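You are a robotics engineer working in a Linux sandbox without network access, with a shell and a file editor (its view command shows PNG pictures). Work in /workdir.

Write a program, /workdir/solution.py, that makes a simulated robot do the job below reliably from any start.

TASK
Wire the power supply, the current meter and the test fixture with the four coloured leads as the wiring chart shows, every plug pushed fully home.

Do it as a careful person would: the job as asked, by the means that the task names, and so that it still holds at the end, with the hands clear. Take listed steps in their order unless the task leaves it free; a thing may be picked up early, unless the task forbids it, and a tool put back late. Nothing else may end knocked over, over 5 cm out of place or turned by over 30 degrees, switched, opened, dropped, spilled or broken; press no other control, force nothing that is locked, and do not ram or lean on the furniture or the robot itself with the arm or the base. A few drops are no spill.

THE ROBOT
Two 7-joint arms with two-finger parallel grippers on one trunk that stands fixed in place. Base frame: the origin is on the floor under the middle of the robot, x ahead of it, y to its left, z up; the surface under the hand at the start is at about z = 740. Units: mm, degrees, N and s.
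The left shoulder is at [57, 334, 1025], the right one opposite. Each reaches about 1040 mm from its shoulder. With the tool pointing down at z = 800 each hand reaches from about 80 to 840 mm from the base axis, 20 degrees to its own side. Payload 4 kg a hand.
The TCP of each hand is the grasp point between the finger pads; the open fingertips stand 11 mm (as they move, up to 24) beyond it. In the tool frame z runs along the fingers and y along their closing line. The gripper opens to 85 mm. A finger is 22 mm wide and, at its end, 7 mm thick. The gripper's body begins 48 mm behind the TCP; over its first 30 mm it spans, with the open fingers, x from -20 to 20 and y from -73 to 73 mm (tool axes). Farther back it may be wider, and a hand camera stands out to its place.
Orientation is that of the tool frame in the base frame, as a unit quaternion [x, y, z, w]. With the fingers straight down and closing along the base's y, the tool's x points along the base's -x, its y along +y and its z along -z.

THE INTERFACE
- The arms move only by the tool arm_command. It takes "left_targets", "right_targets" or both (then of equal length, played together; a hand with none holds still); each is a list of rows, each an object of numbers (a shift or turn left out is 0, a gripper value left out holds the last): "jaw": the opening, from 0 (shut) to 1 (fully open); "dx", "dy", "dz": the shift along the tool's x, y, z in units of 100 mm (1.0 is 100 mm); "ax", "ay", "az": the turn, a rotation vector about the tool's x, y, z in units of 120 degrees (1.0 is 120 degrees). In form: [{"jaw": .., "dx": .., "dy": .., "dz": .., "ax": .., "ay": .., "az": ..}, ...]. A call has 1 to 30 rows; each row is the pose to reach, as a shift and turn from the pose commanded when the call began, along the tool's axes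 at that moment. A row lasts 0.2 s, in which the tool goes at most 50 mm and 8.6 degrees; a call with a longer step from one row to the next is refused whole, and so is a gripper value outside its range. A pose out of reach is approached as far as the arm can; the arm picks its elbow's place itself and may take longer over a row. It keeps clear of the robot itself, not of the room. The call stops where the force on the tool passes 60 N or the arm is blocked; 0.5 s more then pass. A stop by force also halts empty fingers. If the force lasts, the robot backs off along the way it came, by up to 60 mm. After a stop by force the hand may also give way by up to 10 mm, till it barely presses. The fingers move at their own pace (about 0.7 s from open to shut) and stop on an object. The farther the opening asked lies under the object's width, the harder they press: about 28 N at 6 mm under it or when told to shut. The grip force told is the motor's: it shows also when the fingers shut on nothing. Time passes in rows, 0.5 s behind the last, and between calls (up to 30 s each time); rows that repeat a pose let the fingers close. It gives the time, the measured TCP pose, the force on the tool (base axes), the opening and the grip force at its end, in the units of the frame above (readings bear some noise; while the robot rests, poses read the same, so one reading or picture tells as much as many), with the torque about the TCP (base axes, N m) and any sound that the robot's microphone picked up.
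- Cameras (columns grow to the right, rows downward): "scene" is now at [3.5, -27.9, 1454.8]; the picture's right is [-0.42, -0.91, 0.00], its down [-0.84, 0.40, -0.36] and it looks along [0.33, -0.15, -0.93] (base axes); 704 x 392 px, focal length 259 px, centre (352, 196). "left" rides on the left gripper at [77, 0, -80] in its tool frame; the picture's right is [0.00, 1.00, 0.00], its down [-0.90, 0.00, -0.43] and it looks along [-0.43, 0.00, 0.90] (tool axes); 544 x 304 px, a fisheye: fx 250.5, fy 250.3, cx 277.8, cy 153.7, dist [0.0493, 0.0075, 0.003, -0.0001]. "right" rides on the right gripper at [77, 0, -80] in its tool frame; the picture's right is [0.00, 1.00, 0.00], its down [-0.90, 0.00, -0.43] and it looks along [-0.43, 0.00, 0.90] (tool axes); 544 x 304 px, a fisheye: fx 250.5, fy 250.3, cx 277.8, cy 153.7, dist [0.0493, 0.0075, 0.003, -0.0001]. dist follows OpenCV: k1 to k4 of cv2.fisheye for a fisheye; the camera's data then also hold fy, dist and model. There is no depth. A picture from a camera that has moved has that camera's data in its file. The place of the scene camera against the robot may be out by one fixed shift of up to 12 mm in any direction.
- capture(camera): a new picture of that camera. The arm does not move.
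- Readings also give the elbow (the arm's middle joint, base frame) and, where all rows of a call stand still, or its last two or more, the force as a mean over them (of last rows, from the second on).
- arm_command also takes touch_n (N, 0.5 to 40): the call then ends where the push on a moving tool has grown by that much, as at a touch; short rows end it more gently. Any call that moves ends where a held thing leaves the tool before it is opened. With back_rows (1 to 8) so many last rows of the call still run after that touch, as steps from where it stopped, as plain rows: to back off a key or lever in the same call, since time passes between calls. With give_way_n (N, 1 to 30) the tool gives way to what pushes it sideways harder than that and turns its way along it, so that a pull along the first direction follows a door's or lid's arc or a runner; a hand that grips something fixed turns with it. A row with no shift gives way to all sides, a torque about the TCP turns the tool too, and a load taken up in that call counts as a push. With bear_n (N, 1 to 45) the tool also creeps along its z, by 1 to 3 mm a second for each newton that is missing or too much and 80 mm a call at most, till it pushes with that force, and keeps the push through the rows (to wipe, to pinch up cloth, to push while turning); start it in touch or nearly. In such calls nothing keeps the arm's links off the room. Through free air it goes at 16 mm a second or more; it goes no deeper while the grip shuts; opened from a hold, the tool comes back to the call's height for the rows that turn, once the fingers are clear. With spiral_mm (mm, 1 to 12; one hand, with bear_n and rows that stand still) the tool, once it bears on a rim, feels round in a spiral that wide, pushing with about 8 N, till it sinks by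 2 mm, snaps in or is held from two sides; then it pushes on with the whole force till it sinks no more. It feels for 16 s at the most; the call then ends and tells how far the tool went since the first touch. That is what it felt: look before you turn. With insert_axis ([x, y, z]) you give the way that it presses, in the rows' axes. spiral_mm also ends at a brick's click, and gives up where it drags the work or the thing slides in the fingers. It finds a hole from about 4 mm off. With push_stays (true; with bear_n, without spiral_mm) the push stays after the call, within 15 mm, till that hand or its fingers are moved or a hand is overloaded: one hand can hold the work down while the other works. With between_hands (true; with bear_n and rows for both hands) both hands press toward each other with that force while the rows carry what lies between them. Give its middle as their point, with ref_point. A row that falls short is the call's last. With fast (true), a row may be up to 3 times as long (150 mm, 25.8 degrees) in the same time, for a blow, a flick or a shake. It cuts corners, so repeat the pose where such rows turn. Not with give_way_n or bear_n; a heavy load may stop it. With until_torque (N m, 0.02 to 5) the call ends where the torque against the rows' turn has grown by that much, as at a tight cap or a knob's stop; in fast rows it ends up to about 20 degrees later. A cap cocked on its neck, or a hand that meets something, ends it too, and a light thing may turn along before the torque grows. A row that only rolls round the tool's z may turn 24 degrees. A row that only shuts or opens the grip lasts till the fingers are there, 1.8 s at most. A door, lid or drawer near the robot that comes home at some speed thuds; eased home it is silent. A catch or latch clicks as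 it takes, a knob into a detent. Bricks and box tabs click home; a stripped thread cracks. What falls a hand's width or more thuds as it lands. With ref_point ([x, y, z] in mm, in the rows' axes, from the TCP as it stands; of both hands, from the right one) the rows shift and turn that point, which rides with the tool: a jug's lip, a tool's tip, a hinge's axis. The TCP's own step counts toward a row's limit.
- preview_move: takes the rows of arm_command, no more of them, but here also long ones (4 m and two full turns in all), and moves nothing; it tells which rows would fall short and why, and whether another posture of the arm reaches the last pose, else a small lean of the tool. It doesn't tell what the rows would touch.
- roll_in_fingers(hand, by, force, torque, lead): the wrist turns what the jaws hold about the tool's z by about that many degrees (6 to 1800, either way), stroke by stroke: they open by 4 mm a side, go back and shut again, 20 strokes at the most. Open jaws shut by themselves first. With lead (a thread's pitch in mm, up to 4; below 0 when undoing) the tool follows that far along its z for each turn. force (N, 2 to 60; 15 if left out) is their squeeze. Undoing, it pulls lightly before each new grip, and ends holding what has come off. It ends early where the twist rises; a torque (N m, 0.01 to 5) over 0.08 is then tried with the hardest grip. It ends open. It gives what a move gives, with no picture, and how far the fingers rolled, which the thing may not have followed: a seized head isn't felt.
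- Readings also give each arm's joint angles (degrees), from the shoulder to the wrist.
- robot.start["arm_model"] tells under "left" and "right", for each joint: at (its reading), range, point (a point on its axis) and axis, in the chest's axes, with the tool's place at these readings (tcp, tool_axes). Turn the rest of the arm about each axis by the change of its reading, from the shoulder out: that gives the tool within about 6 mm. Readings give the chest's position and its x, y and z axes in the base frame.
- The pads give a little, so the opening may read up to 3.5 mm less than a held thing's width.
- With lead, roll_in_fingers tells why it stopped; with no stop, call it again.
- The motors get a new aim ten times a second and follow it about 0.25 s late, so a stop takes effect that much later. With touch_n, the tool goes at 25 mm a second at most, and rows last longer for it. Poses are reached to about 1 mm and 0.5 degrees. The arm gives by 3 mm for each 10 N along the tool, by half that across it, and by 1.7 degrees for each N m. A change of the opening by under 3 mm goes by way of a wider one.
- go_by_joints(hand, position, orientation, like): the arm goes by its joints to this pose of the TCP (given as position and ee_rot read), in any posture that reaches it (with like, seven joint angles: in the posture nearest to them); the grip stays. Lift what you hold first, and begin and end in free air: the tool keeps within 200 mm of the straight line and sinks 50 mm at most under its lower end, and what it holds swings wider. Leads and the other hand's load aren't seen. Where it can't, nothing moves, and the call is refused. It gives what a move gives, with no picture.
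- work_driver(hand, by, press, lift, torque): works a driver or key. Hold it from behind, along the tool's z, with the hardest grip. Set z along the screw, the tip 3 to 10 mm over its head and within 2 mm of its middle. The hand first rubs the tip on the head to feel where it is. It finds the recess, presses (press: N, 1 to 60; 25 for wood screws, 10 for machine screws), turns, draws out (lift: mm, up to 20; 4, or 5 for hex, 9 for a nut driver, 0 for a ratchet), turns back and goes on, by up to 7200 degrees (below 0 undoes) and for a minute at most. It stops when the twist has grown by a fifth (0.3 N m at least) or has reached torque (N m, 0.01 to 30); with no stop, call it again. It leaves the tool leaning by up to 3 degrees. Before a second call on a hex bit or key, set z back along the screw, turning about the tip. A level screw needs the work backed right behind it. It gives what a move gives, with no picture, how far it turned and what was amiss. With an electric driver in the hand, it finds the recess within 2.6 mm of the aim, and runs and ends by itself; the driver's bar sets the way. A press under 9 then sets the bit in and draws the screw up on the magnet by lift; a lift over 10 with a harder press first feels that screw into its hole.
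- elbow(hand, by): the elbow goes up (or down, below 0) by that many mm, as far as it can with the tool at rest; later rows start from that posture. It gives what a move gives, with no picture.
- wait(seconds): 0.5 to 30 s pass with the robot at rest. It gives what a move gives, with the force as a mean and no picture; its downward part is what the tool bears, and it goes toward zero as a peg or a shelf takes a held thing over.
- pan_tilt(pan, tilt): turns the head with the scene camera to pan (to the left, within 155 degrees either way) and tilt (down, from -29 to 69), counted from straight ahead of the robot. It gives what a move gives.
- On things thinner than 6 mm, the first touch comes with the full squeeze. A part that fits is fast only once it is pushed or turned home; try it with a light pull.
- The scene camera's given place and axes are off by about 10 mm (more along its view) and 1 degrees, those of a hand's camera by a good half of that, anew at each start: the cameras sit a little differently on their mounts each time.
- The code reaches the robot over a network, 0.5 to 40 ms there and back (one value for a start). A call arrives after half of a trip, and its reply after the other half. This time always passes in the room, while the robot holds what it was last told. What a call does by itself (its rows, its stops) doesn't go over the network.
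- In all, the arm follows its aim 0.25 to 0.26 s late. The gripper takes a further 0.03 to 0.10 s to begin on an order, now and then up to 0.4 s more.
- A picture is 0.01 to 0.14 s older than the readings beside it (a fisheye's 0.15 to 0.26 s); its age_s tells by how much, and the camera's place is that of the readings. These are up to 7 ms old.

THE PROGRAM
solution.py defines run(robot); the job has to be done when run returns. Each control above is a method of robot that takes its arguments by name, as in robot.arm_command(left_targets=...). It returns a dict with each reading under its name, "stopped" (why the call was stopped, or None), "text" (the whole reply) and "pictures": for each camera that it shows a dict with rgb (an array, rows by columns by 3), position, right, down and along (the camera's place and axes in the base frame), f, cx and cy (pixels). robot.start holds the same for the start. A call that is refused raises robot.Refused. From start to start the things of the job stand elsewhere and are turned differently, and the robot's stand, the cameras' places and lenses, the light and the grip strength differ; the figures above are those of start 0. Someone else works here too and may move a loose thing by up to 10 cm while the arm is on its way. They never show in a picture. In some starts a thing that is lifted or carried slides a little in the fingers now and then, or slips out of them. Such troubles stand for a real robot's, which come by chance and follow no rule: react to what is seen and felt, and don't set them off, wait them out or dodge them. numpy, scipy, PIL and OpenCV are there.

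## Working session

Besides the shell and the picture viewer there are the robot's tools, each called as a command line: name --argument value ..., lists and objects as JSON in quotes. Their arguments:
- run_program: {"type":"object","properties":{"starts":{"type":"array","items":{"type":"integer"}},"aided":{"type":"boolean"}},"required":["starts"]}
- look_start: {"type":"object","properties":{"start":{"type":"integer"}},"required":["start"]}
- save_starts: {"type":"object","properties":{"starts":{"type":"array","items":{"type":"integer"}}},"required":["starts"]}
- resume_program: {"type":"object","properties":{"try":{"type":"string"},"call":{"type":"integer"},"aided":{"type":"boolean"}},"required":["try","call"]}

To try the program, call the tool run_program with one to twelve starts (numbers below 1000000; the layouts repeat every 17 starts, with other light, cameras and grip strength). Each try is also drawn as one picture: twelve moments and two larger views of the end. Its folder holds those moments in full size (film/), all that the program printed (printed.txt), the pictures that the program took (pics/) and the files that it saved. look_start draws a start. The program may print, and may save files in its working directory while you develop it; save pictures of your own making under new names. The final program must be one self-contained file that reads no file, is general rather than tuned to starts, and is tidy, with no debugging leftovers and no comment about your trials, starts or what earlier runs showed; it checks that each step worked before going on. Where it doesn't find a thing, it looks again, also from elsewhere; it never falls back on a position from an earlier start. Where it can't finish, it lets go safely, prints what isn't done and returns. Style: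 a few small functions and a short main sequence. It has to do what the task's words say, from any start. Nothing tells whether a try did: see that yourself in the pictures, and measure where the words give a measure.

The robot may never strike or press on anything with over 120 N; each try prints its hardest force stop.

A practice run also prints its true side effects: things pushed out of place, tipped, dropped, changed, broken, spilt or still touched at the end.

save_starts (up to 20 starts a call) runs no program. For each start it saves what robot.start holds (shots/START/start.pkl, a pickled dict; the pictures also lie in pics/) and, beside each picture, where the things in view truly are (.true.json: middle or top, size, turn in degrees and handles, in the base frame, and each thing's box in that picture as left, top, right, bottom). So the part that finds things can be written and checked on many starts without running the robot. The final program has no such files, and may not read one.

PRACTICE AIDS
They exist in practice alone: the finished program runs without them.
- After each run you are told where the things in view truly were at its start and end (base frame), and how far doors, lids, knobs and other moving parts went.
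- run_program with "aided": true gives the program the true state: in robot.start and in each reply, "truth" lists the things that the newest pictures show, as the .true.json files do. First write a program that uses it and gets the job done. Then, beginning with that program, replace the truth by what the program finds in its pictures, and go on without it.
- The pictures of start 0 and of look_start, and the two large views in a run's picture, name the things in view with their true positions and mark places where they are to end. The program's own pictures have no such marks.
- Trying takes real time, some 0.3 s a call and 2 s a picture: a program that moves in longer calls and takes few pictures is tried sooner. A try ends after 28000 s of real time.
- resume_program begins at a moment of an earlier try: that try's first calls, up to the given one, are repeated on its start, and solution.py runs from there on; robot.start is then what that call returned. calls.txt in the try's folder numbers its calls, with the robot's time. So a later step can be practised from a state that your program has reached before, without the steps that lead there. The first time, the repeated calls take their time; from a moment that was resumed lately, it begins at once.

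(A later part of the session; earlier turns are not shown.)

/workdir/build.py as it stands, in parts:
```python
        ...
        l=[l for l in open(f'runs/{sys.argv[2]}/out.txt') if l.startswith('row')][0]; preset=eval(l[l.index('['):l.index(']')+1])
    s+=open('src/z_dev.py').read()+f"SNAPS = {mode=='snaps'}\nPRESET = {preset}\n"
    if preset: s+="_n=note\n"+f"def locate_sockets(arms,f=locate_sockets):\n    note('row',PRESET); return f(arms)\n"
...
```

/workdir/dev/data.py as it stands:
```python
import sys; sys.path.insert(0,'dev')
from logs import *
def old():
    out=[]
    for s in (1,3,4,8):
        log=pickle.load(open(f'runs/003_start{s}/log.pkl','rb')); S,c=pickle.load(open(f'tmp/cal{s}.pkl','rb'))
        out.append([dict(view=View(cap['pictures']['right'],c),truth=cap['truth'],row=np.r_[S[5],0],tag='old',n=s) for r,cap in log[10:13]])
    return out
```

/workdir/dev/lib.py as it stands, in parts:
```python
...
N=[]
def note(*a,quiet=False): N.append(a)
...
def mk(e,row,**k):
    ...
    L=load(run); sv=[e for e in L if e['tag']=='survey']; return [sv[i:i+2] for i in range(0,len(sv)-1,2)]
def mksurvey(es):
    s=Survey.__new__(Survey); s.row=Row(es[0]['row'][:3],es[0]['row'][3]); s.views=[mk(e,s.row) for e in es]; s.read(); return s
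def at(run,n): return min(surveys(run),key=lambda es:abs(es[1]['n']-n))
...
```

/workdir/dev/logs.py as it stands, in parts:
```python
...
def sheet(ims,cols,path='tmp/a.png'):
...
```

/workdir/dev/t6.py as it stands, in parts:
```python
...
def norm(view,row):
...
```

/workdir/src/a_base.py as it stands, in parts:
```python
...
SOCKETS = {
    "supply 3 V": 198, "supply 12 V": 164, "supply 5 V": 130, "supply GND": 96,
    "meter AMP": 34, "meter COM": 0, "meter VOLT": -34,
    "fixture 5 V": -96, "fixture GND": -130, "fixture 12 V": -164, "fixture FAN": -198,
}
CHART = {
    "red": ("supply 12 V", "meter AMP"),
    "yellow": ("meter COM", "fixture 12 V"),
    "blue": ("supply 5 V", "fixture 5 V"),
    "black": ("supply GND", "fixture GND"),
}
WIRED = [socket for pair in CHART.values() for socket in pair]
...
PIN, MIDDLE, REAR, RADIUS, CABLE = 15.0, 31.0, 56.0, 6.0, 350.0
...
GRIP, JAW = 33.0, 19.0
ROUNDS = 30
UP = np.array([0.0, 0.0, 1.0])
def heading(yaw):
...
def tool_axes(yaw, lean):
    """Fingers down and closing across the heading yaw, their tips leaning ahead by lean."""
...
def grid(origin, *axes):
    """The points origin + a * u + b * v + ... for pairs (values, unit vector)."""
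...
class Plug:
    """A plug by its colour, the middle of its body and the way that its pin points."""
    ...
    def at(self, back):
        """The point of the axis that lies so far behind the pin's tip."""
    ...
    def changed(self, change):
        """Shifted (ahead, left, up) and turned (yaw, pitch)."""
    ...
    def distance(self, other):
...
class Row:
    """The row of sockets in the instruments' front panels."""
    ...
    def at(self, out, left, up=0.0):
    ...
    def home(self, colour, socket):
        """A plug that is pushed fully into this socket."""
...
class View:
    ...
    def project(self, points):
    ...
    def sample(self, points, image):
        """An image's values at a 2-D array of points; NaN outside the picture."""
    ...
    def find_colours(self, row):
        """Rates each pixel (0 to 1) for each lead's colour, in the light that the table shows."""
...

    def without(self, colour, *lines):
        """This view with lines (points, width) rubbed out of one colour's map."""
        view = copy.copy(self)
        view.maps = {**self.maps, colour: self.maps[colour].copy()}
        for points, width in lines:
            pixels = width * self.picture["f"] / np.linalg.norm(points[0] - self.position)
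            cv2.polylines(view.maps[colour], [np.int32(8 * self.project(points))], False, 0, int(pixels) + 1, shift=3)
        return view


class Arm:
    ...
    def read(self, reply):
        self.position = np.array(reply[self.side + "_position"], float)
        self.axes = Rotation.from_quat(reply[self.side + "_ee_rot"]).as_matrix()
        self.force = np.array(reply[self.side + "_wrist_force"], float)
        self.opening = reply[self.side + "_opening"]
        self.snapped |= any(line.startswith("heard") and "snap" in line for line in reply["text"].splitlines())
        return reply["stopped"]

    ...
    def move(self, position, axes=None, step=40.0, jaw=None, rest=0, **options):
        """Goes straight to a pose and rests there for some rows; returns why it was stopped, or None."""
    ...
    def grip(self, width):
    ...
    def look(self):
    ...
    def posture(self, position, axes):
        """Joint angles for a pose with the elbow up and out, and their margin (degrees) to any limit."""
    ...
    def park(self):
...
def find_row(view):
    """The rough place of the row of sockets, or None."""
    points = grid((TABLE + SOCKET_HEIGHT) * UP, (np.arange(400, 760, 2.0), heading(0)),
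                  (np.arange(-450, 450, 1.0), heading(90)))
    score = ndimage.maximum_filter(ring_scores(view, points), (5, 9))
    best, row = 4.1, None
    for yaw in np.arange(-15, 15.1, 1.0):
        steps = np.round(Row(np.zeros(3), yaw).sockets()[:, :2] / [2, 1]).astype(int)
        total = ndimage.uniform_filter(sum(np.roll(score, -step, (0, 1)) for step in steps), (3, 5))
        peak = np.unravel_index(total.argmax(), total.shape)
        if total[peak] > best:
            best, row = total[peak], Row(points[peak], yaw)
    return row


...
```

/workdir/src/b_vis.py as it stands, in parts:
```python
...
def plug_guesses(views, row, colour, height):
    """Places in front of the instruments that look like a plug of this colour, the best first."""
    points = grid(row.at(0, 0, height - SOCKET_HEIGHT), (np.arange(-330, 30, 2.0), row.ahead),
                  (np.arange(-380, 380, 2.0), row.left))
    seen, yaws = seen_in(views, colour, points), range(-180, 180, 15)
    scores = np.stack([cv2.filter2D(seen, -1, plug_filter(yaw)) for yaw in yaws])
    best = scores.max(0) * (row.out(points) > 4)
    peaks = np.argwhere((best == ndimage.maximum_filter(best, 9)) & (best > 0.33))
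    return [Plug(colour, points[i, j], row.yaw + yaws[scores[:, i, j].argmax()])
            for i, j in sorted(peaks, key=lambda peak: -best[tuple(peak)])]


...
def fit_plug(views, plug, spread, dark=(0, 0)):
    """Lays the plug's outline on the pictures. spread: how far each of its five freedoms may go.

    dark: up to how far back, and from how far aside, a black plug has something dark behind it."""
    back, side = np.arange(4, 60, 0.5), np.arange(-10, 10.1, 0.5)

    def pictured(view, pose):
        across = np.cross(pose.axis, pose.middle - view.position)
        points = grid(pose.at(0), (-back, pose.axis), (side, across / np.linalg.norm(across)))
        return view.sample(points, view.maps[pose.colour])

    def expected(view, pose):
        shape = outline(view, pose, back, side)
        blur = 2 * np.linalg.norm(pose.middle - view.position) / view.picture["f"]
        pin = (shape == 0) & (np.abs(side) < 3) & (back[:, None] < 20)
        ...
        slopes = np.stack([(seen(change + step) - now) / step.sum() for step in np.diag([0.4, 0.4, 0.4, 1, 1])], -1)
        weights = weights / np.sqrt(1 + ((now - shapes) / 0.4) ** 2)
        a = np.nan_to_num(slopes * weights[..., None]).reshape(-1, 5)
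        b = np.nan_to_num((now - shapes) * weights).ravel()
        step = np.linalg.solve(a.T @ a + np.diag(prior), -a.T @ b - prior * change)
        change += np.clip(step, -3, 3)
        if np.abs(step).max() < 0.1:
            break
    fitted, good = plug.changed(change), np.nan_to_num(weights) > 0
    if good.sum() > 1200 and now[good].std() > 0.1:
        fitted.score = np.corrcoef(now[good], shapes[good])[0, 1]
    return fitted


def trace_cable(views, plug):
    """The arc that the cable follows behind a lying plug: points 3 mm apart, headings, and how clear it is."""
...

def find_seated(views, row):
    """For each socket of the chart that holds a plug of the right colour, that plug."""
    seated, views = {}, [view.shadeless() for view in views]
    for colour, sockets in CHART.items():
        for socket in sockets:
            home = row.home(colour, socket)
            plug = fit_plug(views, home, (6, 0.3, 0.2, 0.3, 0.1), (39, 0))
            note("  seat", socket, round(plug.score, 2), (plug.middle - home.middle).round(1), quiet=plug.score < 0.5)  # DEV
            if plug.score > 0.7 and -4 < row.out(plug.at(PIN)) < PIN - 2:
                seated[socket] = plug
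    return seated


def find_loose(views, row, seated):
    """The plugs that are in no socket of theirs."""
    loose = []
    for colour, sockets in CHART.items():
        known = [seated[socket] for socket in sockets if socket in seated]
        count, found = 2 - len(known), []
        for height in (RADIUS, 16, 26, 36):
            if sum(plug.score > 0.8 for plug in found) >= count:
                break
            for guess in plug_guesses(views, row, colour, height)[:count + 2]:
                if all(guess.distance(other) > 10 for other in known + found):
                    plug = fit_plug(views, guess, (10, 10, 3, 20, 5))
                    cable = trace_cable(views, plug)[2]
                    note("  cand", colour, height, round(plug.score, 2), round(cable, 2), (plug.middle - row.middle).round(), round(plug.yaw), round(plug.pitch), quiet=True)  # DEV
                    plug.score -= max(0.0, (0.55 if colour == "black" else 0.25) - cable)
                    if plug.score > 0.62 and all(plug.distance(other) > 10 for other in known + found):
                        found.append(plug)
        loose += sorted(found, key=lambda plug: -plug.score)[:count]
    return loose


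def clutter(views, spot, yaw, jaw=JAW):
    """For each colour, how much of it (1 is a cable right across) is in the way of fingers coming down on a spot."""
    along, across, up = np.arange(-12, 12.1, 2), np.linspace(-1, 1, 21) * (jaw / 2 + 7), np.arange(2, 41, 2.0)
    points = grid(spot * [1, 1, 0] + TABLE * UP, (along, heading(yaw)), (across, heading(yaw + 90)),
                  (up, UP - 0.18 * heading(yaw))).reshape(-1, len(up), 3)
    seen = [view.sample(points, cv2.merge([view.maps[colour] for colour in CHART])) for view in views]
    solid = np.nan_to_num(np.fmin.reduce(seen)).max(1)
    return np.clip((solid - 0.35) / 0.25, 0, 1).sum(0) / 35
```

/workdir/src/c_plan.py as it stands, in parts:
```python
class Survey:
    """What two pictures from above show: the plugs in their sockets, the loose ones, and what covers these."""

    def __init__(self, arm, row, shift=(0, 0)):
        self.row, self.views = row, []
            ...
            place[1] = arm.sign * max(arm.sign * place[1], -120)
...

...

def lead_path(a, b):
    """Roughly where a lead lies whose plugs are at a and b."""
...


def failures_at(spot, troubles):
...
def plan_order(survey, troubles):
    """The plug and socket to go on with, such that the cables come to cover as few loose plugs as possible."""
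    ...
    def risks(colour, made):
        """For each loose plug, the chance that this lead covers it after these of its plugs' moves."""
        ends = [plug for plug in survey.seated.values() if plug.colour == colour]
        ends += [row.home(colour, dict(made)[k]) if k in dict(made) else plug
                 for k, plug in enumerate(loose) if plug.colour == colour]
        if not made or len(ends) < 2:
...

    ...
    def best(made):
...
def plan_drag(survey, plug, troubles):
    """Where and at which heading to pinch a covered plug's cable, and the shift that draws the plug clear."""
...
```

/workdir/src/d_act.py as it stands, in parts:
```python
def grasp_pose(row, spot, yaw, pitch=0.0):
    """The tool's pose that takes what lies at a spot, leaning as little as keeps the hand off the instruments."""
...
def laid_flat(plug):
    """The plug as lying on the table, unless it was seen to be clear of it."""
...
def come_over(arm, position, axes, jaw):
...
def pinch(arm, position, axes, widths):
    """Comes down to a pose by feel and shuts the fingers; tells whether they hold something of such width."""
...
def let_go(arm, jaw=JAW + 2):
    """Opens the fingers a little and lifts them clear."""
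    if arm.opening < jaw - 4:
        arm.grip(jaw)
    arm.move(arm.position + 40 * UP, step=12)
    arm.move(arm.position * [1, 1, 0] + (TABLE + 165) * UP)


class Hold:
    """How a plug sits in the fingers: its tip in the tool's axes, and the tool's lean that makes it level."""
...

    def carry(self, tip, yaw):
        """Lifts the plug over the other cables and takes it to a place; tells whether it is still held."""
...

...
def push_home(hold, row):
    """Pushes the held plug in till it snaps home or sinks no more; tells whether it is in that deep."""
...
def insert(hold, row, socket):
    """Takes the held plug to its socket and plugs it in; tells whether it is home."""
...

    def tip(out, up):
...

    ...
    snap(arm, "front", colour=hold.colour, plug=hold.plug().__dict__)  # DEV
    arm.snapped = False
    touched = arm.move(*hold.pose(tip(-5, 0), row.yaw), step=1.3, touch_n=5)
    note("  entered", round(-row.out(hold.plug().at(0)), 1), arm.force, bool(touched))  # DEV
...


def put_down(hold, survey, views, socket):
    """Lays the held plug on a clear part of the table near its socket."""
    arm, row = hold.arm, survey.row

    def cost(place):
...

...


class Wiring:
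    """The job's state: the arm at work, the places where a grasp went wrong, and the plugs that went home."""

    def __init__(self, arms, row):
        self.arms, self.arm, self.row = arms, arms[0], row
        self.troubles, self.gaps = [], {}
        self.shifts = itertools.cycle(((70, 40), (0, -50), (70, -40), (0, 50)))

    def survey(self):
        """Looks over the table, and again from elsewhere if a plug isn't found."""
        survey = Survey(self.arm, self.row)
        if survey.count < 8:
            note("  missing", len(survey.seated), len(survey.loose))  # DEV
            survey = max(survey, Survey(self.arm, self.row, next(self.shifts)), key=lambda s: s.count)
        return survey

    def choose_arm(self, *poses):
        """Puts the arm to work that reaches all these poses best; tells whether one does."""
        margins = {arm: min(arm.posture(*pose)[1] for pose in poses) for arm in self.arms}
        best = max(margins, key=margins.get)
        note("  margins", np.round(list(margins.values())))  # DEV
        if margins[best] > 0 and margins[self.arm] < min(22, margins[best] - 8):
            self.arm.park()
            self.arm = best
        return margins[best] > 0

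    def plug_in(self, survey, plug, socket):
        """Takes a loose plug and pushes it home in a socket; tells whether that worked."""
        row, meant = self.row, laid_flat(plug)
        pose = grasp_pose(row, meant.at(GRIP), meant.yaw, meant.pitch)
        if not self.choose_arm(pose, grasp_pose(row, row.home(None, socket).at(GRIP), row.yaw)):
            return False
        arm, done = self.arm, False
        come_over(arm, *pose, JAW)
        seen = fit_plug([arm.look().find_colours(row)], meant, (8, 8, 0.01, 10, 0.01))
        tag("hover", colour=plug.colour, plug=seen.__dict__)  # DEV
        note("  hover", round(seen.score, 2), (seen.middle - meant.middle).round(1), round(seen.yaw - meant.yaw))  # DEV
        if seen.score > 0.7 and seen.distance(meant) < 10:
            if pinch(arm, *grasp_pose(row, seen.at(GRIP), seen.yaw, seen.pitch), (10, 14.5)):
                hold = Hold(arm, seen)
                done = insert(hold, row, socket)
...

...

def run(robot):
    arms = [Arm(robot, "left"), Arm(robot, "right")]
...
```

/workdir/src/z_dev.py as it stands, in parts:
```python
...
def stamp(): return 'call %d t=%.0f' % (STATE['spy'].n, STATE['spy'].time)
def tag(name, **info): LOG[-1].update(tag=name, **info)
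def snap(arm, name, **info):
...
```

View /workdir/tmp/a.png

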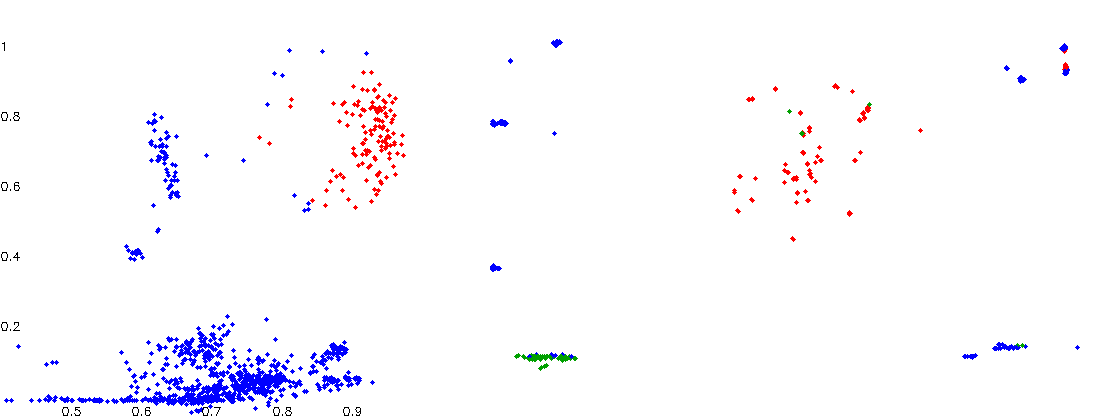

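```bash
cd /workdir && cat > dev/sub.py <<'E'
def sub(f,a,b):
    f='/workdir/src/'+{'a':'a_base.py','b':'b_vis.py','c':'c_plan.py','d':'d_act.py','z':'z_dev.py'}[f]
    s=open(f).read(); assert s.count(a)==1,(f,a,s.count(a)); open(f,'w').write(s.replace(a,b))
E
cp -r src tmp/src_008 && python3 - <<'E'
exec(open('dev/sub.py').read())
sub('a','best, row = 4.1, None','best, row = 2.4, None')
sub('b','''(np.arange(-330, 30, 2.0), row.ahead),''','''(np.arange(-330, 50, 2.0), row.ahead),''')
sub('b','''    scores = np.stack([cv2.filter2D(seen''','''    seen = cv2.morphologyEx(seen, cv2.MORPH_TOPHAT, cv2.getStructuringElement(cv2.MORPH_ELLIPSE, (15, 15)))
    scores = np.stack([cv2.filter2D(seen''')
sub('b','best = scores.max(0) * (row.out(points) > 4)','best = scores.max(0) * (row.out(points) > 4) * (row.out(points) < 285)')
sub('b','(best > 0.33))','(best > 0.25))')
sub('a','''        """This view with lines (points, width) rubbed out of one colour's map."""''','''        """This view with lines (points, width) marked as unknown in one colour's map."""''')
sub('a','''            cv2.polylines(view.maps[colour], [np.int32(8 * self.project(points))], False, 0, int(pixels) + 1, shift=3)''','''            line = np.int32(8 * self.project(points))
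            cv2.polylines(view.maps[colour], [line], False, np.nan, int(pixels) + 1, shift=3)''')
E
cat > dev/t16.py <<'E'
exec(open('dev/lib.py').read())
import re
from multiprocessing import Pool
def job(run):
    out=[]; txt=open(f'runs/{run}/out.txt').read().split('SURVEY')[1:]
    for blk in txt[:14]:
        m=re.search(r'TAKE (\w+) \[(.*?)\]',blk)
        if not m: continue
        n=int(re.search(r'call (\d+)',blk)[1]); es=at(run,n); s=mksurvey(es); row=s.row; w=np.array(m[2].split(),float)+row.middle
        ranks=[[i for i,g in enumerate(plug_guesses(s.views,row,'black',6)) if g.distance(p)<10][:1] for p in s.loose if p.colour=='black']
        c=[p for p in s.loose if p.colour==m[1] and np.linalg.norm(p.middle-w)<12]
        if not c: out.append(f'{run[4:]} {n} count {s.count} gone {m[1]} {ranks}'); continue
        p=c[0]; nose=clutter(s.without(p),p.at(6),p.yaw,0); res='drag' if 'drag' in blk else 'BLOCK' if re.search(r'down.*True',blk) else 'FAIL' if 'FAILED' in blk else 'ok' if re.search(r'pushed 18.*snap',blk) else 'nosnap'
        if res!='ok' or s.count!=8 or s.covers[p].sum()>.08 or nose.sum()>.05 or any(not r or r[0]>1 for r in ranks):
            out.append(f'{run[4:]} {n} count {s.count} {p.colour} {res} cover {(100*s.covers[p]).astype(int)} nose {(100*nose).astype(int)} {ranks}')
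    return out
runs=sys.argv[1:]
with Pool(2) as P: print('\n'.join(sum(P.map(job,runs),[])))
E
time python3 dev/t16.py $(ls runs | grep ^008 | grep -v start29) 007_start1 2>&1 | grep -v Warn
```

```text
start17 31 count 7 yellow ok cover [0 0 0 0] nose [0 0 0 0] [[2]]
start17 54 count 8 red ok cover [0 0 0 0] nose [0 0 0 0] [[2], [3]]
start17 77 count 7 blue ok cover [0 0 0 0] nose [0 0 0 0] [[3]]
start17 102 count 8 red ok cover [0 0 0 0] nose [0 0 0 0] [[1], [2]]
start17 125 count 8 black ok cover [0 0 0 0] nose [ 0 41  0  0] [[1], [0]]
start17 172 count 8 yellow drag cover [ 0  0  0 68] nose [0 0 0 0] []
start17 184 count 8 yellow FAIL cover [0 0 0 0] nose [0 0 0 0] []
start17 212 count 8 yellow FAIL cover [0 0 0 0] nose [0 0 0 1] []
start17 238 count 8 blue FAIL cover [0 0 0 0] nose [0 0 0 0] []
start20 77 count 8 red ok cover [0 0 0 0] nose [0 0 0 0] [[2], [1]]
start20 102 count 8 black ok cover [0 0 0 3] nose [0 0 0 7] [[0], [2]]
start20 127 count 8 blue BLOCK cover [0 0 0 0] nose [0 0 0 0] [[0]]
start20 151 count 8 red ok cover [0 0 0 0] nose [0 0 0 0] [[2]]
start20 175 count 8 yellow ok cover [0 0 0 0] nose [0 0 0 0] [[2]]
start20 199 count 8 gone black [[2]]
start20 203 count 8 gone black [[2]]
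start20 207 count 8 gone black [[2]]
start20 211 count 8 gone black [[2]]
start20 215 count 8 gone black [[2]]
start20 242 count 7 gone black []
start21 34 count 8 black ok cover [0 0 0 0] nose [0 0 0 0] [[3], [1]]
start21 127 count 8 yellow nosnap cover [0 0 0 1] nose [ 0  0  0 37] [[0]]
start23 31 count 8 yellow ok cover [0 0 0 0] nose [0 0 0 0] [[2], [1]]
start23 51 count 8 black ok cover [0 0 0 0] nose [0 0 0 0] [[2], [1]]
start23 116 count 8 black drag cover [  0   0   0 174] nose [0 0 0 2] [[2]]
start23 131 count 8 black ok cover [0 0 0 0] nose [ 0  0  0 13] [[1]]
start23 199 count 8 yellow drag cover [ 0  0  0 47] nose [0 0 0 0] []
start24 31 count 8 yellow BLOCK cover [0 0 0 0] nose [0 0 0 0] [[1], [0]]
start24 104 count 8 red ok cover [30  0  0  0] nose [56  0  0  0] [[0], [1]]
start24 129 count 8 black nosnap cover [0 0 0 0] nose [0 0 0 0] [[0], [1]]
start24 175 count 8 yellow ok cover [0 0 0 0] nose [ 0  0  0 12] []
start26 31 count 8 yellow ok cover [0 0 0 0] nose [0 0 0 0] [[0], [2]]
start26 55 count 8 blue ok cover [0 0 0 0] nose [0 0 0 0] [[0], [3]]
start26 202 count 8 blue ok cover [0 0 0 0] nose [ 0  0  0 90] []
start27 31 count 8 yellow ok cover [0 0 0 0] nose [0 0 0 0] [[1], [2]]
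start27 53 count 8 black ok cover [0 0 0 0] nose [0 0 0 0] [[0], [2]]
start27 191 count 8 yellow drag cover [ 0  0  0 66] nose [ 0 18  0 16] []
start28 31 count 7 yellow ok cover [0 0 0 0] nose [0 0 0 0] [[3]]
start28 55 count 8 black nosnap cover [0 0 0 0] nose [0 0 0 0] [[1], [3]]
start28 130 count 8 red ok cover [20  0  0  0] nose [103   0   0   0] [[0]]
start28 199 count 8 blue drag cover [ 0  0  0 16] nose [0 0 0 0] []
start28 216 count 8 blue FAIL cover [0 0 0 0] nose [0 0 0 0] []
start28 233 count 8 blue drag cover [ 0  0  0 16] nose [  0   0   0 435] []
start28 249 count 8 blue drag cover [0 0 0 0] nose [0 0 0 0] []
start30 31 count 8 red ok cover [0 0 0 0] nose [0 0 0 0] [[2], [1]]
start30 53 count 8 blue ok cover [0 0 0 0] nose [0 0 0 0] [[1], [2]]
start30 77 count 8 red ok cover [21  0  0  0] nose [53  0  0  0] [[2], [1]]
start30 97 count 8 black ok cover [0 0 0 0] nose [0 0 0 2] [[2], [1]]
start30 121 count 8 yellow nosnap cover [0 0 0 0] nose [  0   0   0 172] [[0]]
start30 219 count 7 gone black []
start30 246 count 7 gone black []
start30 258 count 7 gone black []
start30 267 count 7 gone black []
start30 280 count 7 gone black []
start31 123 count 8 black drag cover [  0   0   0 226] nose [0 0 0 0] [[0]]
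start31 180 count 8 black drag cover [  0   0   0 262] nose [0 0 0 0] [[0]]
start33 31 count 8 black ok cover [0 0 0 0] nose [0 0 0 0] [[2], [0]]
start33 124 count 8 red ok cover [6 0 0 0] nose [88  0  0  0] [[0]]
start33 174 count 8 yellow BLOCK cover [ 0 30  0  0] nose [0 1 0 0] []
start33 210 count 8 yellow BLOCK cover [ 0 36  0  0] nose [ 0 17  0  0] []
start33 225 count 8 yellow drag cover [ 0 30  0  0] nose [0 9 0 0] []
start33 242 count 8 yellow BLOCK cover [ 0 58  0  0] nose [  0 123   0   0] []
start33 257 count 8 yellow BLOCK cover [ 0 45  0  0] nose [  0 314   0  30] []
start33 271 count 8 yellow drag cover [ 0 13  0  0] nose [  0 336   0   0] []
start33 285 count 8 yellow drag cover [  0   0   0 212] nose [  0  40   0 596] []
start1 35 count 8 yellow ok cover [0 0 0 0] nose [0 0 0 0] [[3], [1]]
start1 60 count 8 black ok cover [0 0 0 0] nose [0 0 0 0] [[1], [3]]
start1 110 count 8 blue BLOCK cover [0 0 0 0] nose [0 0 0 0] [[1]]
start1 211 count 8 blue drag cover [123   0  16   0] nose [  0   0 401   0] []
real	4m52.098s
user	8m10.518s
sys	0m7.170s
```

```bash
cd /workdir && python3 - <<'E'
exec(open('dev/sub.py').read())
sub('b','''    peaks = np.argwhere((best == ndimage.maximum_filter(best, 9)) & (best > 0.25))
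    return [Plug(colour, points[i, j], row.yaw + yaws[scores[:, i, j].argmax()])
            for i, j in sorted(peaks, key=lambda peak: -best[tuple(peak)])]
''','''    peaks, guesses = np.argwhere((best == ndimage.maximum_filter(best, 9)) & (best > 0.25)), []
    for i, j in sorted(peaks, key=lambda peak: -best[tuple(peak)])[:10]:
        for k in scores[:, i, j].argmax() - np.array([0, len(yaws) // 2]):
            guesses.append(Plug(colour, points[i, j], row.yaw + yaws[k]))
            guesses[-1].score = scores[k, i, j] + 0.6 * trace_cable(views, guesses[-1])[2]
    return sorted(guesses, key=lambda guess: -guess.score)
''')
sub('b','[:count + 2]:','[:count + 3]:')
E
cat > dev/t17.py <<'E'
exec(open('dev/lib.py').read())
from multiprocessing import Pool
def job(a):
    run,n=a; N.clear(); es=at(run,n); t=time.process_time(); s=mksurvey(es); t=time.process_time()-t
    return f'{run} {n} count {s.count} t={t:.1f}\n'+'\n'.join(' '.join(map(str,x)) for x in N if x[0]=='  cand' and x[1]=='black')
with Pool(2) as P: print('\n'.join(P.map(job,[(a.split(':')[0],int(a.split(':')[1])) for a in sys.argv[1:]])))
E
python3 dev/t17.py 008_start17:31 008_start17:77 008_start28:31 008_start20:242 008_start26:55 2>&1 | grep -v Warn;  python3 dev/show.py 008_start17 2 1 29 31
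```

```text
008_start17 31 count 8 t=6.3
  cand black 6.0 0.92 0.74 [-139.  -18.  -33.] -26 2
  cand black 6.0 0.9 0.72 [-174.  -88.  -33.] -25 2
  cand black 6.0 0.69 0.13 [-84. 342. -28.] -89 2
  cand black 6.0 0.67 0.19 [ -40. -298.  -26.] 93 -1
  cand black 6.0 0.71 0.01 [ -39. -303.  -30.] -84 0
008_start17 77 count 8 t=5.7
  cand black 6.0 0.91 0.7 [-173.  -88.  -34.] -25 3
  cand black 6.0 0.91 0.55 [-139.  -18.  -34.] -26 1
  cand black 6.0 0.7 0.07 [-84. 343. -28.] -88 1
  cand black 6.0 0.68 0.19 [ -40. -298.  -26.] 92 0
  cand black 6.0 0.71 0.0 [ -38. -303.  -30.] -85 0
008_start28 31 count 8 t=4.8
  cand black 6.0 0.91 0.84 [-162.  -21.  -32.] -19 2
  cand black 6.0 0.93 0.89 [-136.   49.  -31.] -21 0
  cand black 6.0 0.71 0.18 [-84. 344. -28.] -88 1
  cand black 6.0 0.74 0.17 [-84. 355. -29.] -90 5
  cand black 6.0 0.69 0.02 [ -38. -302.  -30.] -84 -1
008_start20 242 count 7 t=6.9
  cand black 6.0 0.72 0.14 [-84. 347. -27.] -91 3
  cand black 6.0 0.6 0.66 [-70. -13. -31.] 1 0
  cand black 6.0 0.71 0.19 [ -40. -296.  -26.] 91 -2
  cand black 6.0 0.74 0.01 [ -39. -300.  -29.] -87 1
  cand black 16 0.73 0.16 [-86. 334. -18.] -92 4
  cand black 16 0.7 0.01 [ -42. -297.  -21.] -86 -1
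  cand black 16 0.66 0.21 [ -43. -293.  -17.] 92 1
  cand black 16 0.71 0.03 [ -4. 267. -19.] -94 -1
  cand black 26 0.73 0.11 [-88. 319.  -8.] -92 5
  cand black 26 0.51 0.57 [-219.  274.   -6.] -90 -4
  cand black 26 0.63 0.2 [ -46. -288.   -7.] 92 3
  cand black 26 0.65 0.0 [ -45. -292.  -11.] -86 -1
  cand black 36 0.76 0.21 [-90. 307.   1.] -93 8
  cand black 36 0.73 0.02 [-90. 306.   2.] 87 -8
  cand black 36 0.58 0.18 [ -49. -285.    3.] 92 4
  cand black 36 0.6 0.0 [ -48. -288.   -1.] -87 -2
008_start26 55 count 8 t=6.2
  cand black 6.0 0.96 0.74 [-59.  34. -32.] -15 1
  cand black 6.0 0.94 0.65 [-89. -36. -32.] -21 2
  cand black 6.0 0.67 0.14 [-84. 345. -28.] -89 2
  cand black 6.0 0.71 0.0 [ -39. -302.  -30.] -84 -1
2
```

View /workdir/tmp/a.png

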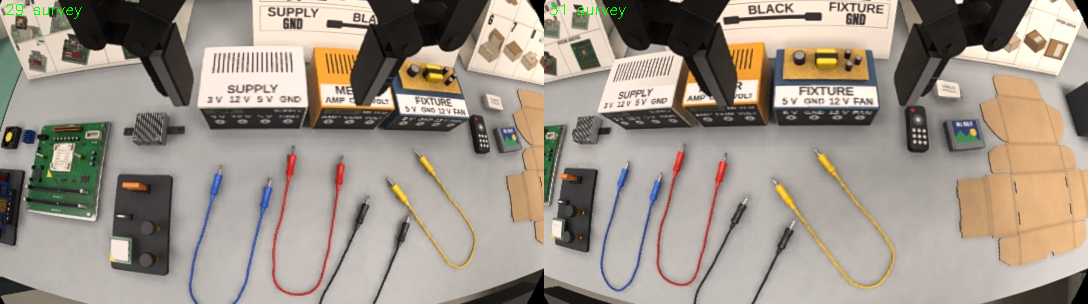

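```bash
cd /workdir && cat > dev/t18.py <<'E'
exec(open('dev/lib.py').read())
ims=[]
def flat(view,size):
    high=view.rgb.max(2); span=cv2.getStructuringElement(cv2.MORPH_ELLIPSE,(size,size))
    around = cv2.morphologyEx(high, cv2.MORPH_CLOSE, span)
    darker = (around - high) / np.maximum(around - cv2.erode(high, span), 0.3 * around + 1)
    v=copy.copy(view); v.maps={**view.maps,'black':view.maps['black']*np.clip(1.2*darker-.1,0,1)}; return v
for run,n,o,l,y in (('008_start20',242,70,-13,1),('008_start20',175,94,-28,16),('008_start31',180,65,-111,30)):
    es=at(run,n); row=Row(es[0]['row'][:3],es[0]['row'][3]); V=[mk(e,row) for e in es]
    P=grid(row.at(o,l,-29),(np.arange(50,-50,-.6),row.ahead),(np.arange(50,-50,-.6),row.left))
    for v in V:
        ims.append(np.clip(np.nan_to_num(v.sample(P,v.rgb)),0,255).astype('u1'))
        for w in (v,flat(v,17)): ims.append(cv2.cvtColor((np.nan_to_num(w.sample(P,w.maps['black']))*255).astype('u1'),cv2.COLOR_GRAY2RGB))
    g=Plug('black',row.at(o,l,-29),y)
    for W in (V,[flat(v,13) for v in V],[flat(v,17) for v in V],[flat(v,23) for v in V]):
        p=fit_plug(W,g,(10,10,3,20,5)); print(run,n,round(p.score,2),p.middle-g.middle,round(p.yaw),round(trace_cable(W,p)[2],2))
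sheet(ims,6)
E
python3 dev/t18.py
```

```text
008_start20 242 0.6 [-0.1  0.  -1.8] 1 0.66
008_start20 242 0.68 [-0.5  0.1 -2.4] 3 0.54
008_start20 242 0.67 [-0.4  0.1 -2.4] 3 0.54
008_start20 242 0.67 [-0.4  0.1 -2.3] 3 0.53
008_start20 175 0.81 [ 0.4  0.4 -1.1] 16 0.84
008_start20 175 0.78 [ 0.2  0.2 -1.1] 16 0.79
008_start20 175 0.79 [ 0.3  0.2 -1.2] 16 0.79
008_start20 175 0.8 [ 0.3  0.2 -1.2] 16 0.79
008_start31 180 0.85 [ 0.1 -0.5 -1.7] 30 0.58
008_start31 180 0.88 [-0.2 -1.2 -2.7] 32 0.59
008_start31 180 0.88 [-0.2 -1.2 -2.7] 32 0.6
008_start31 180 0.88 [-0.3 -1.2 -2.7] 32 0.6
```

View /workdir/tmp/a.png

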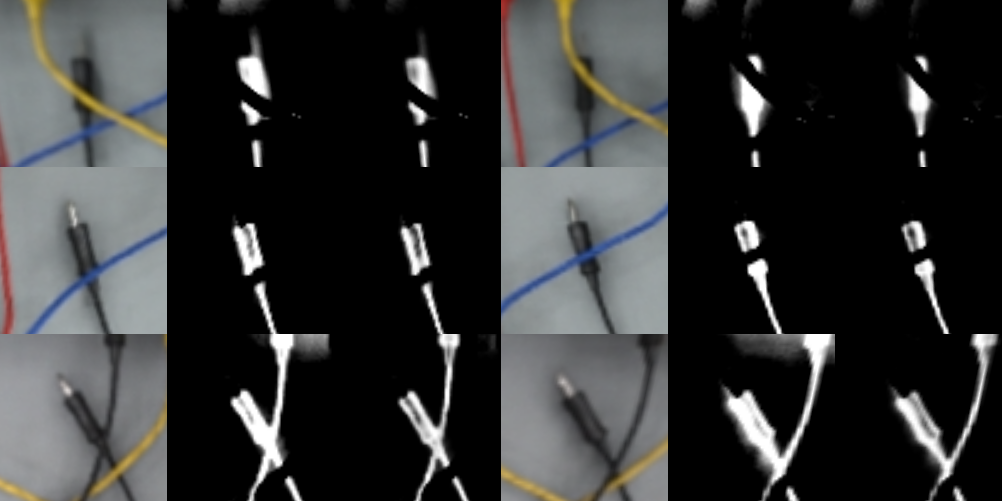

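```bash
cd /workdir && python3 - <<'E'
exec(open('dev/sub.py').read())
sub('a','''    def without(self, colour, *lines):''','''    def uncrossed(self, colour):
        """One colour's map, unknown where a lead of another bright colour is in front."""
        others = np.max([self.maps[other] for other in ("red", "yellow", "blue") if other != colour], 0)
        return np.where(cv2.dilate(others, None) > 0.25, np.float32(np.nan), self.maps[colour])

    def without(self, colour, *lines):''')
sub('b','''    back, side = np.arange(4, 60, 0.5), np.arange(-10, 10.1, 0.5)
''','''    back, side = np.arange(4, 60, 0.5), np.arange(-10, 10.1, 0.5)
    maps = {view: view.uncrossed(plug.colour) for view in views}
''')
sub('b','return view.sample(points, view.maps[pose.colour])','return view.sample(points, maps[view])')
sub('b','''good = plug.changed(change), np.nan_to_num(weights) > 0''','''good = plug.changed(change), weights > 0''')
sub('b','''def find_seated(views, row):
    """For each socket of the chart that holds a plug of the right colour, that plug."""''','''def find_seated(views, row, felt):
    """For each socket that holds a plug of the right colour, that plug. felt: the sockets where one went home."""''')
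sub('b','plug.score > 0.7 and -4 <','plug.score > (0.45 if socket in felt else 0.8) and -4 <')
sub('b','if sum(plug.score > 0.8 for plug in found) >= count:\n                break\n            for guess in plug_guesses(views, row, colour, height)[:count + 3]:\n                if all(guess.distance(other) > 10 for other in known + found):',
 'if sure() >= count:\n                break\n            for guess in plug_guesses(views, row, colour, height)[:count + 3]:\n                if sure() < count and all(guess.distance(other) > 10 for other in known + found):')
s=open('src/b_vis.py').read(); i=s.index('def find_loose'); j=s.index('def clutter')
s=s[:i]+'''def find_loose(views, row, colour, seated):
    """The plugs of one colour that aren't among its seated ones."""
    found, count = [], 2 - len(seated)
    for height in (RADIUS, 16, 26, 36) * (count > 0):
        for guess in plug_guesses(views, row, colour, height)[:count + 3]:
            if all(guess.distance(other) > 10 for other in seated + found):
                plug = fit_plug(views, guess, (10, 10, 3, 20, 5))
                cable = trace_cable(views, plug)[2]
                note("  cand", colour, height, round(plug.score, 2), round(cable, 2), (plug.middle - row.middle).round(), round(plug.yaw), round(plug.pitch), quiet=True)  # DEV
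                plug.score -= max(0.0, (0.55 if colour == "black" else 0.25) - cable)
                if plug.score > 0.62 and all(plug.distance(other) > 10 for other in seated + found):
                    found.append(plug)
                if sum(plug.score > 0.85 for plug in found) == count:
                    return [plug for plug in found if plug.score > 0.85]
    return sorted(found, key=lambda plug: -plug.score)[:count]


'''+s[j:]
open('src/b_vis.py','w').write(s)
s=open('src/c_plan.py').read(); i=s.index('    def __init__(self, arm, row, shift'); j=s.index('def lead_path')
s=s[:i]+'''    def __init__(self, views, row, felt):
        self.views, self.row = views, row
        self.seated, self.loose = find_seated(views, row, felt), []
        for colour in CHART:
            self.loose += find_loose(views, row, colour, self.seated_ends(colour))
        self.count = len(self.seated) + len(self.loose)
        self.covers = {plug: clutter(self.without(plug), plug.at(GRIP), plug.yaw) for plug in self.loose}

    def seated_ends(self, colour):
        return [plug for plug in self.seated.values() if plug.colour == colour]

    def without(self, plug):
        """The views with a plug and the first stretch of its cable rubbed out."""
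        body, cable = plug.at(np.array([[PIN + 4], [REAR - 9]])), trace_cable(self.views, plug)[0]
        return [view.without(plug.colour, (body, 17), (np.vstack([body, cable]), 9)) for view in self.views]

    def standing_out(self):
        """The sockets whose plug stands out farther than the others do."""
        gaps = {socket: self.row.out(plug.at(PIN)) for socket, plug in self.seated.items()}
        usual = min(np.median(list(gaps.values()) + [0]), 1.0)
        note("  gaps", {SOCKETS[s]: round(g, 1) for s, g in gaps.items()}, quiet=True)  # DEV
        return {socket for socket, gap in gaps.items() if gap - usual > 1.6}


def look_from_above(arm, row, shift):
    """Two pictures of the table in front of the instruments."""
    views, places = [], [row.at(85 + shift[0], left + shift[1], 240) for left in (125, -125)]
    for place in sorted(places, key=lambda place: np.linalg.norm(place - arm.position)):
        place[1] = arm.sign * max(arm.sign * place[1], -120)
        arm.move(place, tool_axes(row.yaw, -8), step=45, jaw=85, rest=2)
        views.append(arm.look().find_colours(row))
        tag("survey")  # DEV
    return views


'''+s[j:]
open('src/c_plan.py','w').write(s)
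sub('c','''        ends = [plug for plug in survey.seated.values() if plug.colour == colour]
        ends += [row.home(colour, dict(made)[k]) if k in dict(made) else plug
                 for k, plug in enumerate(loose) if plug.colour == colour]''','''        ends = survey.seated_ends(colour) + [row.home(colour, dict(made)[k]) if k in dict(made) else plug
                                             for k, plug in enumerate(loose) if plug.colour == colour]''')
sub('d','''    if arm.opening < jaw - 4:
        arm.grip(jaw)
''','''    if arm.squeeze > 5:
        arm.grip(max(jaw, arm.opening + 7))
''')
sub('a','''        self.opening = reply[self.side + "_opening"]
''','''        self.opening, self.squeeze = reply[self.side + "_opening"], reply[self.side + "_grasp_force"]
''')
s=open('src/d_act.py').read(); i=s.index('class Wiring'); j=s.index('def run(robot)')
s=s[:i]+'''class Wiring:
    """The job's state: the arm at work, where a grasp went wrong, and the sockets where a plug went home."""

    def __init__(self, arms, row):
        self.arms, self.arm, self.row = arms, arms[0], row
        self.troubles, self.felt, self.pushed_again = [], set(), []
        self.shifts = itertools.cycle(((70, 40), (0, -50), (70, -40), (0, 50)))

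    def survey(self):
        """Looks over the table, and again from elsewhere if a plug isn't found."""
        survey = Survey(look_from_above(self.arm, self.row, (0, 0)), self.row, self.felt)
        if survey.count < 8:
            note("  missing", len(survey.seated), len(survey.loose))  # DEV
            other = Survey(look_from_above(self.arm, self.row, next(self.shifts)), self.row, self.felt)
            survey = max(survey, other, key=lambda s: s.count)
        return survey

    def choose_arm(self, *poses):
        """Puts the arm to work that reaches all these poses best; tells whether one does."""
        margins = {arm: min(arm.posture(*pose)[1] for pose in poses) for arm in self.arms}
        best = max(margins, key=margins.get)
        note("  margins", np.round(list(margins.values())))  # DEV
        if margins[best] > 0 and margins[self.arm] < min(22, margins[best] - 8):
            self.arm.park()
            self.arm = best
        return margins[best] > 0

    def plug_in(self, survey, plug, socket):
        """Takes a loose plug and pushes it into a socket; tells whether it snapped home."""
        row, meant = self.row, laid_flat(plug)
        pose = grasp_pose(row, meant.at(GRIP), meant.yaw, meant.pitch)
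        if not self.choose_arm(pose, grasp_pose(row, row.home(None, socket).at(GRIP), row.yaw)):
            return False
        arm, views = self.arm, survey.without(plug)
        arm.snapped = False
        come_over(arm, *pose, JAW)
        seen = fit_plug([arm.look().find_colours(row)], meant, (8, 8, 0.01, 10, 0.01))
        tag("hover", colour=plug.colour, plug=seen.__dict__)  # DEV
        note("  hover", round(seen.score, 2), (seen.middle - meant.middle).round(1), round(seen.yaw - meant.yaw))  # DEV
        if seen.score > 0.65 and seen.distance(meant) < 10:
            if pinch(arm, *grasp_pose(row, seen.at(GRIP), seen.yaw, seen.pitch), (10, 14.5)):
                hold = Hold(arm, seen)
                if clutter(views, plug.at(6), plug.yaw, 0).sum() > 0.1:
                    hold.back_out()
                if not insert(hold, row, socket) and arm.opening > 3:
                    snap(arm, "failed", colour=plug.colour)  # DEV
                    put_down(hold, row, views, socket)
        let_go(arm)
        return arm.snapped

    def push_again(self, survey, socket):
        """Pushes a plug that stands in its socket; tells whether it is home. A stuck one is taken out again."""
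        plug = survey.seated[socket]
        pose = grasp_pose(self.row, plug.at(GRIP + 1), self.row.yaw)
        self.choose_arm(pose)
        self.pushed_again.append(socket)
        arm, done = self.arm, False
        come_over(arm, *pose, JAW)
        if pinch(arm, *pose, (10, 14.5)):
            hold, arm.snapped = Hold(arm, plug), False
            done = push_home(hold, self.row)
            if self.pushed_again.count(socket) == 2 and not arm.snapped:
                put_down(hold, self.row, survey.without(plug), socket)
                done = False
        let_go(arm)
        return done

    def draw_clear(self, survey, plug):
        """Draws a plug out from under other cables, or out of an awkward place, by its own cable."""
        spot, yaw, shift = plan_drag(survey, plug, self.troubles)
        self.troubles.append(spot)
        spot[2] -= 1
        for position, axes in (grasp_pose(self.row, spot, yaw), grasp_pose(self.row, spot, yaw + 180)):
            if self.choose_arm((position, axes), (position + shift, axes)):
                come_over(self.arm, position, axes, 14)
                snap(self.arm, "cable")  # DEV
                if pinch(self.arm, position, axes, (1.2, 9)):
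                    self.arm.move(position + 0.2 * shift + 5 * UP, step=5)
                    self.arm.move(position + shift + 3 * UP, step=5, touch_n=6)
                    snap(self.arm, "dragged")  # DEV
                let_go(self.arm, 14)
                break

    def step(self, survey, doubtful):
        """Does the next thing that a survey shows to be needed."""
        plug, socket = plan_order(survey, self.troubles)
        if plug:
            covered, done = survey.covers[plug].sum() > 0.15, False
            note("TAKE", plug.colour, (plug.middle - self.row.middle).round(), round(plug.yaw), socket)  # DEV
            if covered != (failures_at(plug.middle, self.troubles) % 3 == 2):
                self.draw_clear(survey, plug)
            else:
                done = self.plug_in(survey, plug, socket)
            if not done:
                note("  FAILED")  # DEV
                self.troubles.append(plug.middle)
        elif doubtful:
            socket = min(doubtful, key=self.pushed_again.count)
            done = self.pushed_again.count(socket) < 5 and self.push_again(survey, socket)
        else:
            return
        self.felt = self.felt | {socket} if done else self.felt - {socket}

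    def finish(self):
        """Looks and acts in turn; returns the sockets that aren't done at the last look."""
        for rounds_left in range(ROUNDS, -1, -1):
            survey = self.survey()
            doubtful = sorted(survey.standing_out() | set(survey.seated) - self.felt)
            missing = doubtful + [socket for socket in WIRED if socket not in survey.seated]
            note("SURVEY", len(survey.seated), doubtful, stamp())  # DEV
            if not missing or not rounds_left:
                return missing
            try:
                self.step(survey, doubtful)
            except self.arm.robot.Refused:
                note("REFUSED STEP")  # DEV
                let_go(self.arm)


'''+s[j:]
open('src/d_act.py','w').write(s)
sub('d','''def put_down(hold, survey, views, socket):
    """Lays the held plug on a clear part of the table near its socket."""
    arm, row = hold.arm, survey.row
''','''def put_down(hold, row, views, socket):
    """Lays the held plug on a clear part of the table near its socket."""
    arm = hold.arm
''')
sub('d','''    def carry(self, tip, yaw):''','''    def back_out(self):
        """Draws the plug backward from under a cable that lies across its pin and would ride up with it."""
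        self.arm.move(self.arm.position + 3 * UP)
        self.arm.move(self.arm.position - 32 * heading(self.plug().yaw), step=5, touch_n=5)
        note("  backed", self.arm.opening, self.arm.force)  # DEV

    def carry(self, tip, yaw):''')
sub('d','''    arm.snapped = False
    touched = arm.move(*hold.pose(tip(-5''','''    touched = arm.move(*hold.pose(tip(-5''')
s=open('dev/lib.py').read()
s=s.replace("    s=Survey.__new__(Survey); s.row=Row(es[0]['row'][:3],es[0]['row'][3]); s.views=[mk(e,s.row) for e in es]; s.read(); return s","    row=Row(es[0]['row'][:3],es[0]['row'][3]); return Survey([mk(e,row) for e in es],row,felt)").replace('def mksurvey(es):','def mksurvey(es,felt=()):')
open('dev/lib.py','w').write(s)
E
grep -n "grasp_force" -r runs/008_start17/calls.txt | head -2;  python3 dev/t17.py 008_start17:31 008_start20:242 008_start20:199 008_start31:180 2>&1 | grep -v Warn | grep -v "cand black [123]"; grep -B1 -A12 "call 129" runs/008_start24/out.txt | cut -c1-200; head -c 1500 runs/008_start17/calls.txt
```

```text
008_start17 31 count 8 t=2.7
  cand black 6.0 0.92 0.74 [-139.  -18.  -33.] -26 2
  cand black 6.0 0.9 0.72 [-174.  -88.  -33.] -25 2
008_start20 242 count 8 t=1.7
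  cand black 6.0 0.69 0.14 [-83. 344. -28.] -89 0
  cand black 6.0 0.9 0.69 [-71. -13. -31.] 1 1
008_start20 199 count 8 t=1.5
  cand black 6.0 0.95 0.72 [-71. -12. -31.] 4 0
008_start31 180 count 8 t=5.2
  cand black 6.0 0.85 0.57 [ -64. -112.  -31.] 30 0
  cand black 6.0 0.55 0.69 [-154.  -88.  -27.] -11 4
  cand black 6.0 0.61 0.16 [-84. 338. -29.] -89 0
  cand black 6.0 0.65 0.21 [ -40. -298.  -27.] 93 -1
  seat supply 5 V 0.93 [0.6 0.3 0.1]
SURVEY 4 [] call 129 t=197
  loose [('yellow', 0.98, [-96, -240, 4], -13, 1, {}), ('blue', 0.98, [-69, 230, 6], 3, 1, {}), ('black', 0.94, [-120, -95, 5], 32, 0, {}), ('black', 0.93, [-153, -23, 5], 26, 2, {})]
  plan 11.2 2 fixture GND
TAKE black [-120.  -95.  -30.] 32 fixture GND
  margins [45. 29.]
  hover 0.96 [-0.1 -0.4  0. ] -1
  down [ 0.2 -1.2 -0.3] [0.3 0.7 2.9] False
  shut 12.4 [-0.1  0.1  2.6]
  held 0.95 0.1 -4 12.4 
  entered 0.6 [-0.3  0.2  0.3] True
    # 144 arm_command ['the left tool went since the first touch: [5.3, 0.5, -2.2]']
  pushed 18 12.4  12.4
    # 145 arm_command ['the left tool went since the first touch: [2.8, -1.0, 0.4]', 'heard: snap', 'stopped in row 2 (left hand): it sank and bears again, or is held from two sides; the commanded pos
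1 3.2 s go_by_joints
2 8.0 s go_by_joints
3 8.7 s arm_command
4 8.8 s capture
5 10.5 s go_by_joints
6 11.8 s arm_command
7 11.9 s capture
8 13.7 s arm_command
9 13.7 s capture
10 16.3 s arm_command
11 16.3 s capture
12 18.9 s arm_command
13 19.0 s capture
14 21.1 s arm_command
15 21.2 s capture
16 28.4 s go_by_joints
17 34.8 s go_by_joints
18 36.1 s arm_command
19 36.1 s capture
20 37.9 s arm_command
21 37.9 s capture
22 40.5 s arm_command
23 40.5 s capture
24 43.2 s arm_command
25 43.2 s capture
26 45.2 s arm_command
27 45.3 s capture
28 52.4 s arm_command
29 52.4 s capture
30 54.6 s arm_command
31 54.6 s capture
32 64.7 s go_by_joints
33 66.5 s arm_command
34 66.5 s capture
35 67.5 s arm_command
36 68.2 s arm_command
37 70.8 s arm_command
38 71.7 s arm_command
39 73.1 s arm_command
40 75.3 s arm_command
41 75.4 s capture
42 76.8 s arm_command
43 77.9 s arm_command
44 78.7 s arm_command
45 79.4 s arm_command
46 82.2 s arm_command
47 86.1 s arm_command
48 87.0 s arm_command
49 88.3 s arm_command
50 89.3 s arm_command
51 90.8 s arm_command
52 90.9 s capture
53 93.0 s arm_command
54 93.1 s capture
55 101.3 s go_by_joints
56 103.0 s arm_command
57 103.1 s capture
58 104.1 s arm_command
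59 106.6 s arm_command
60 107.6 s arm_command
61 108.9 s arm_command
62 110.6 s arm_command
63 110.6 s capture
64 112.0 s arm_command
65 113.1 s arm_command
66 113.9 s arm_command
67 114.6 s arm_command
68 115.4 s arm_command
69 117.9 s arm_command
70 121.9 s arm_command
71 122.9 s arm_command
72 
```

```bash
cd /workdir && python3 build.py dev && python3 -m pyflakes solution.py 2>&1 | head
```

```text
927 lines
python3.13: No module named pyflakes
```

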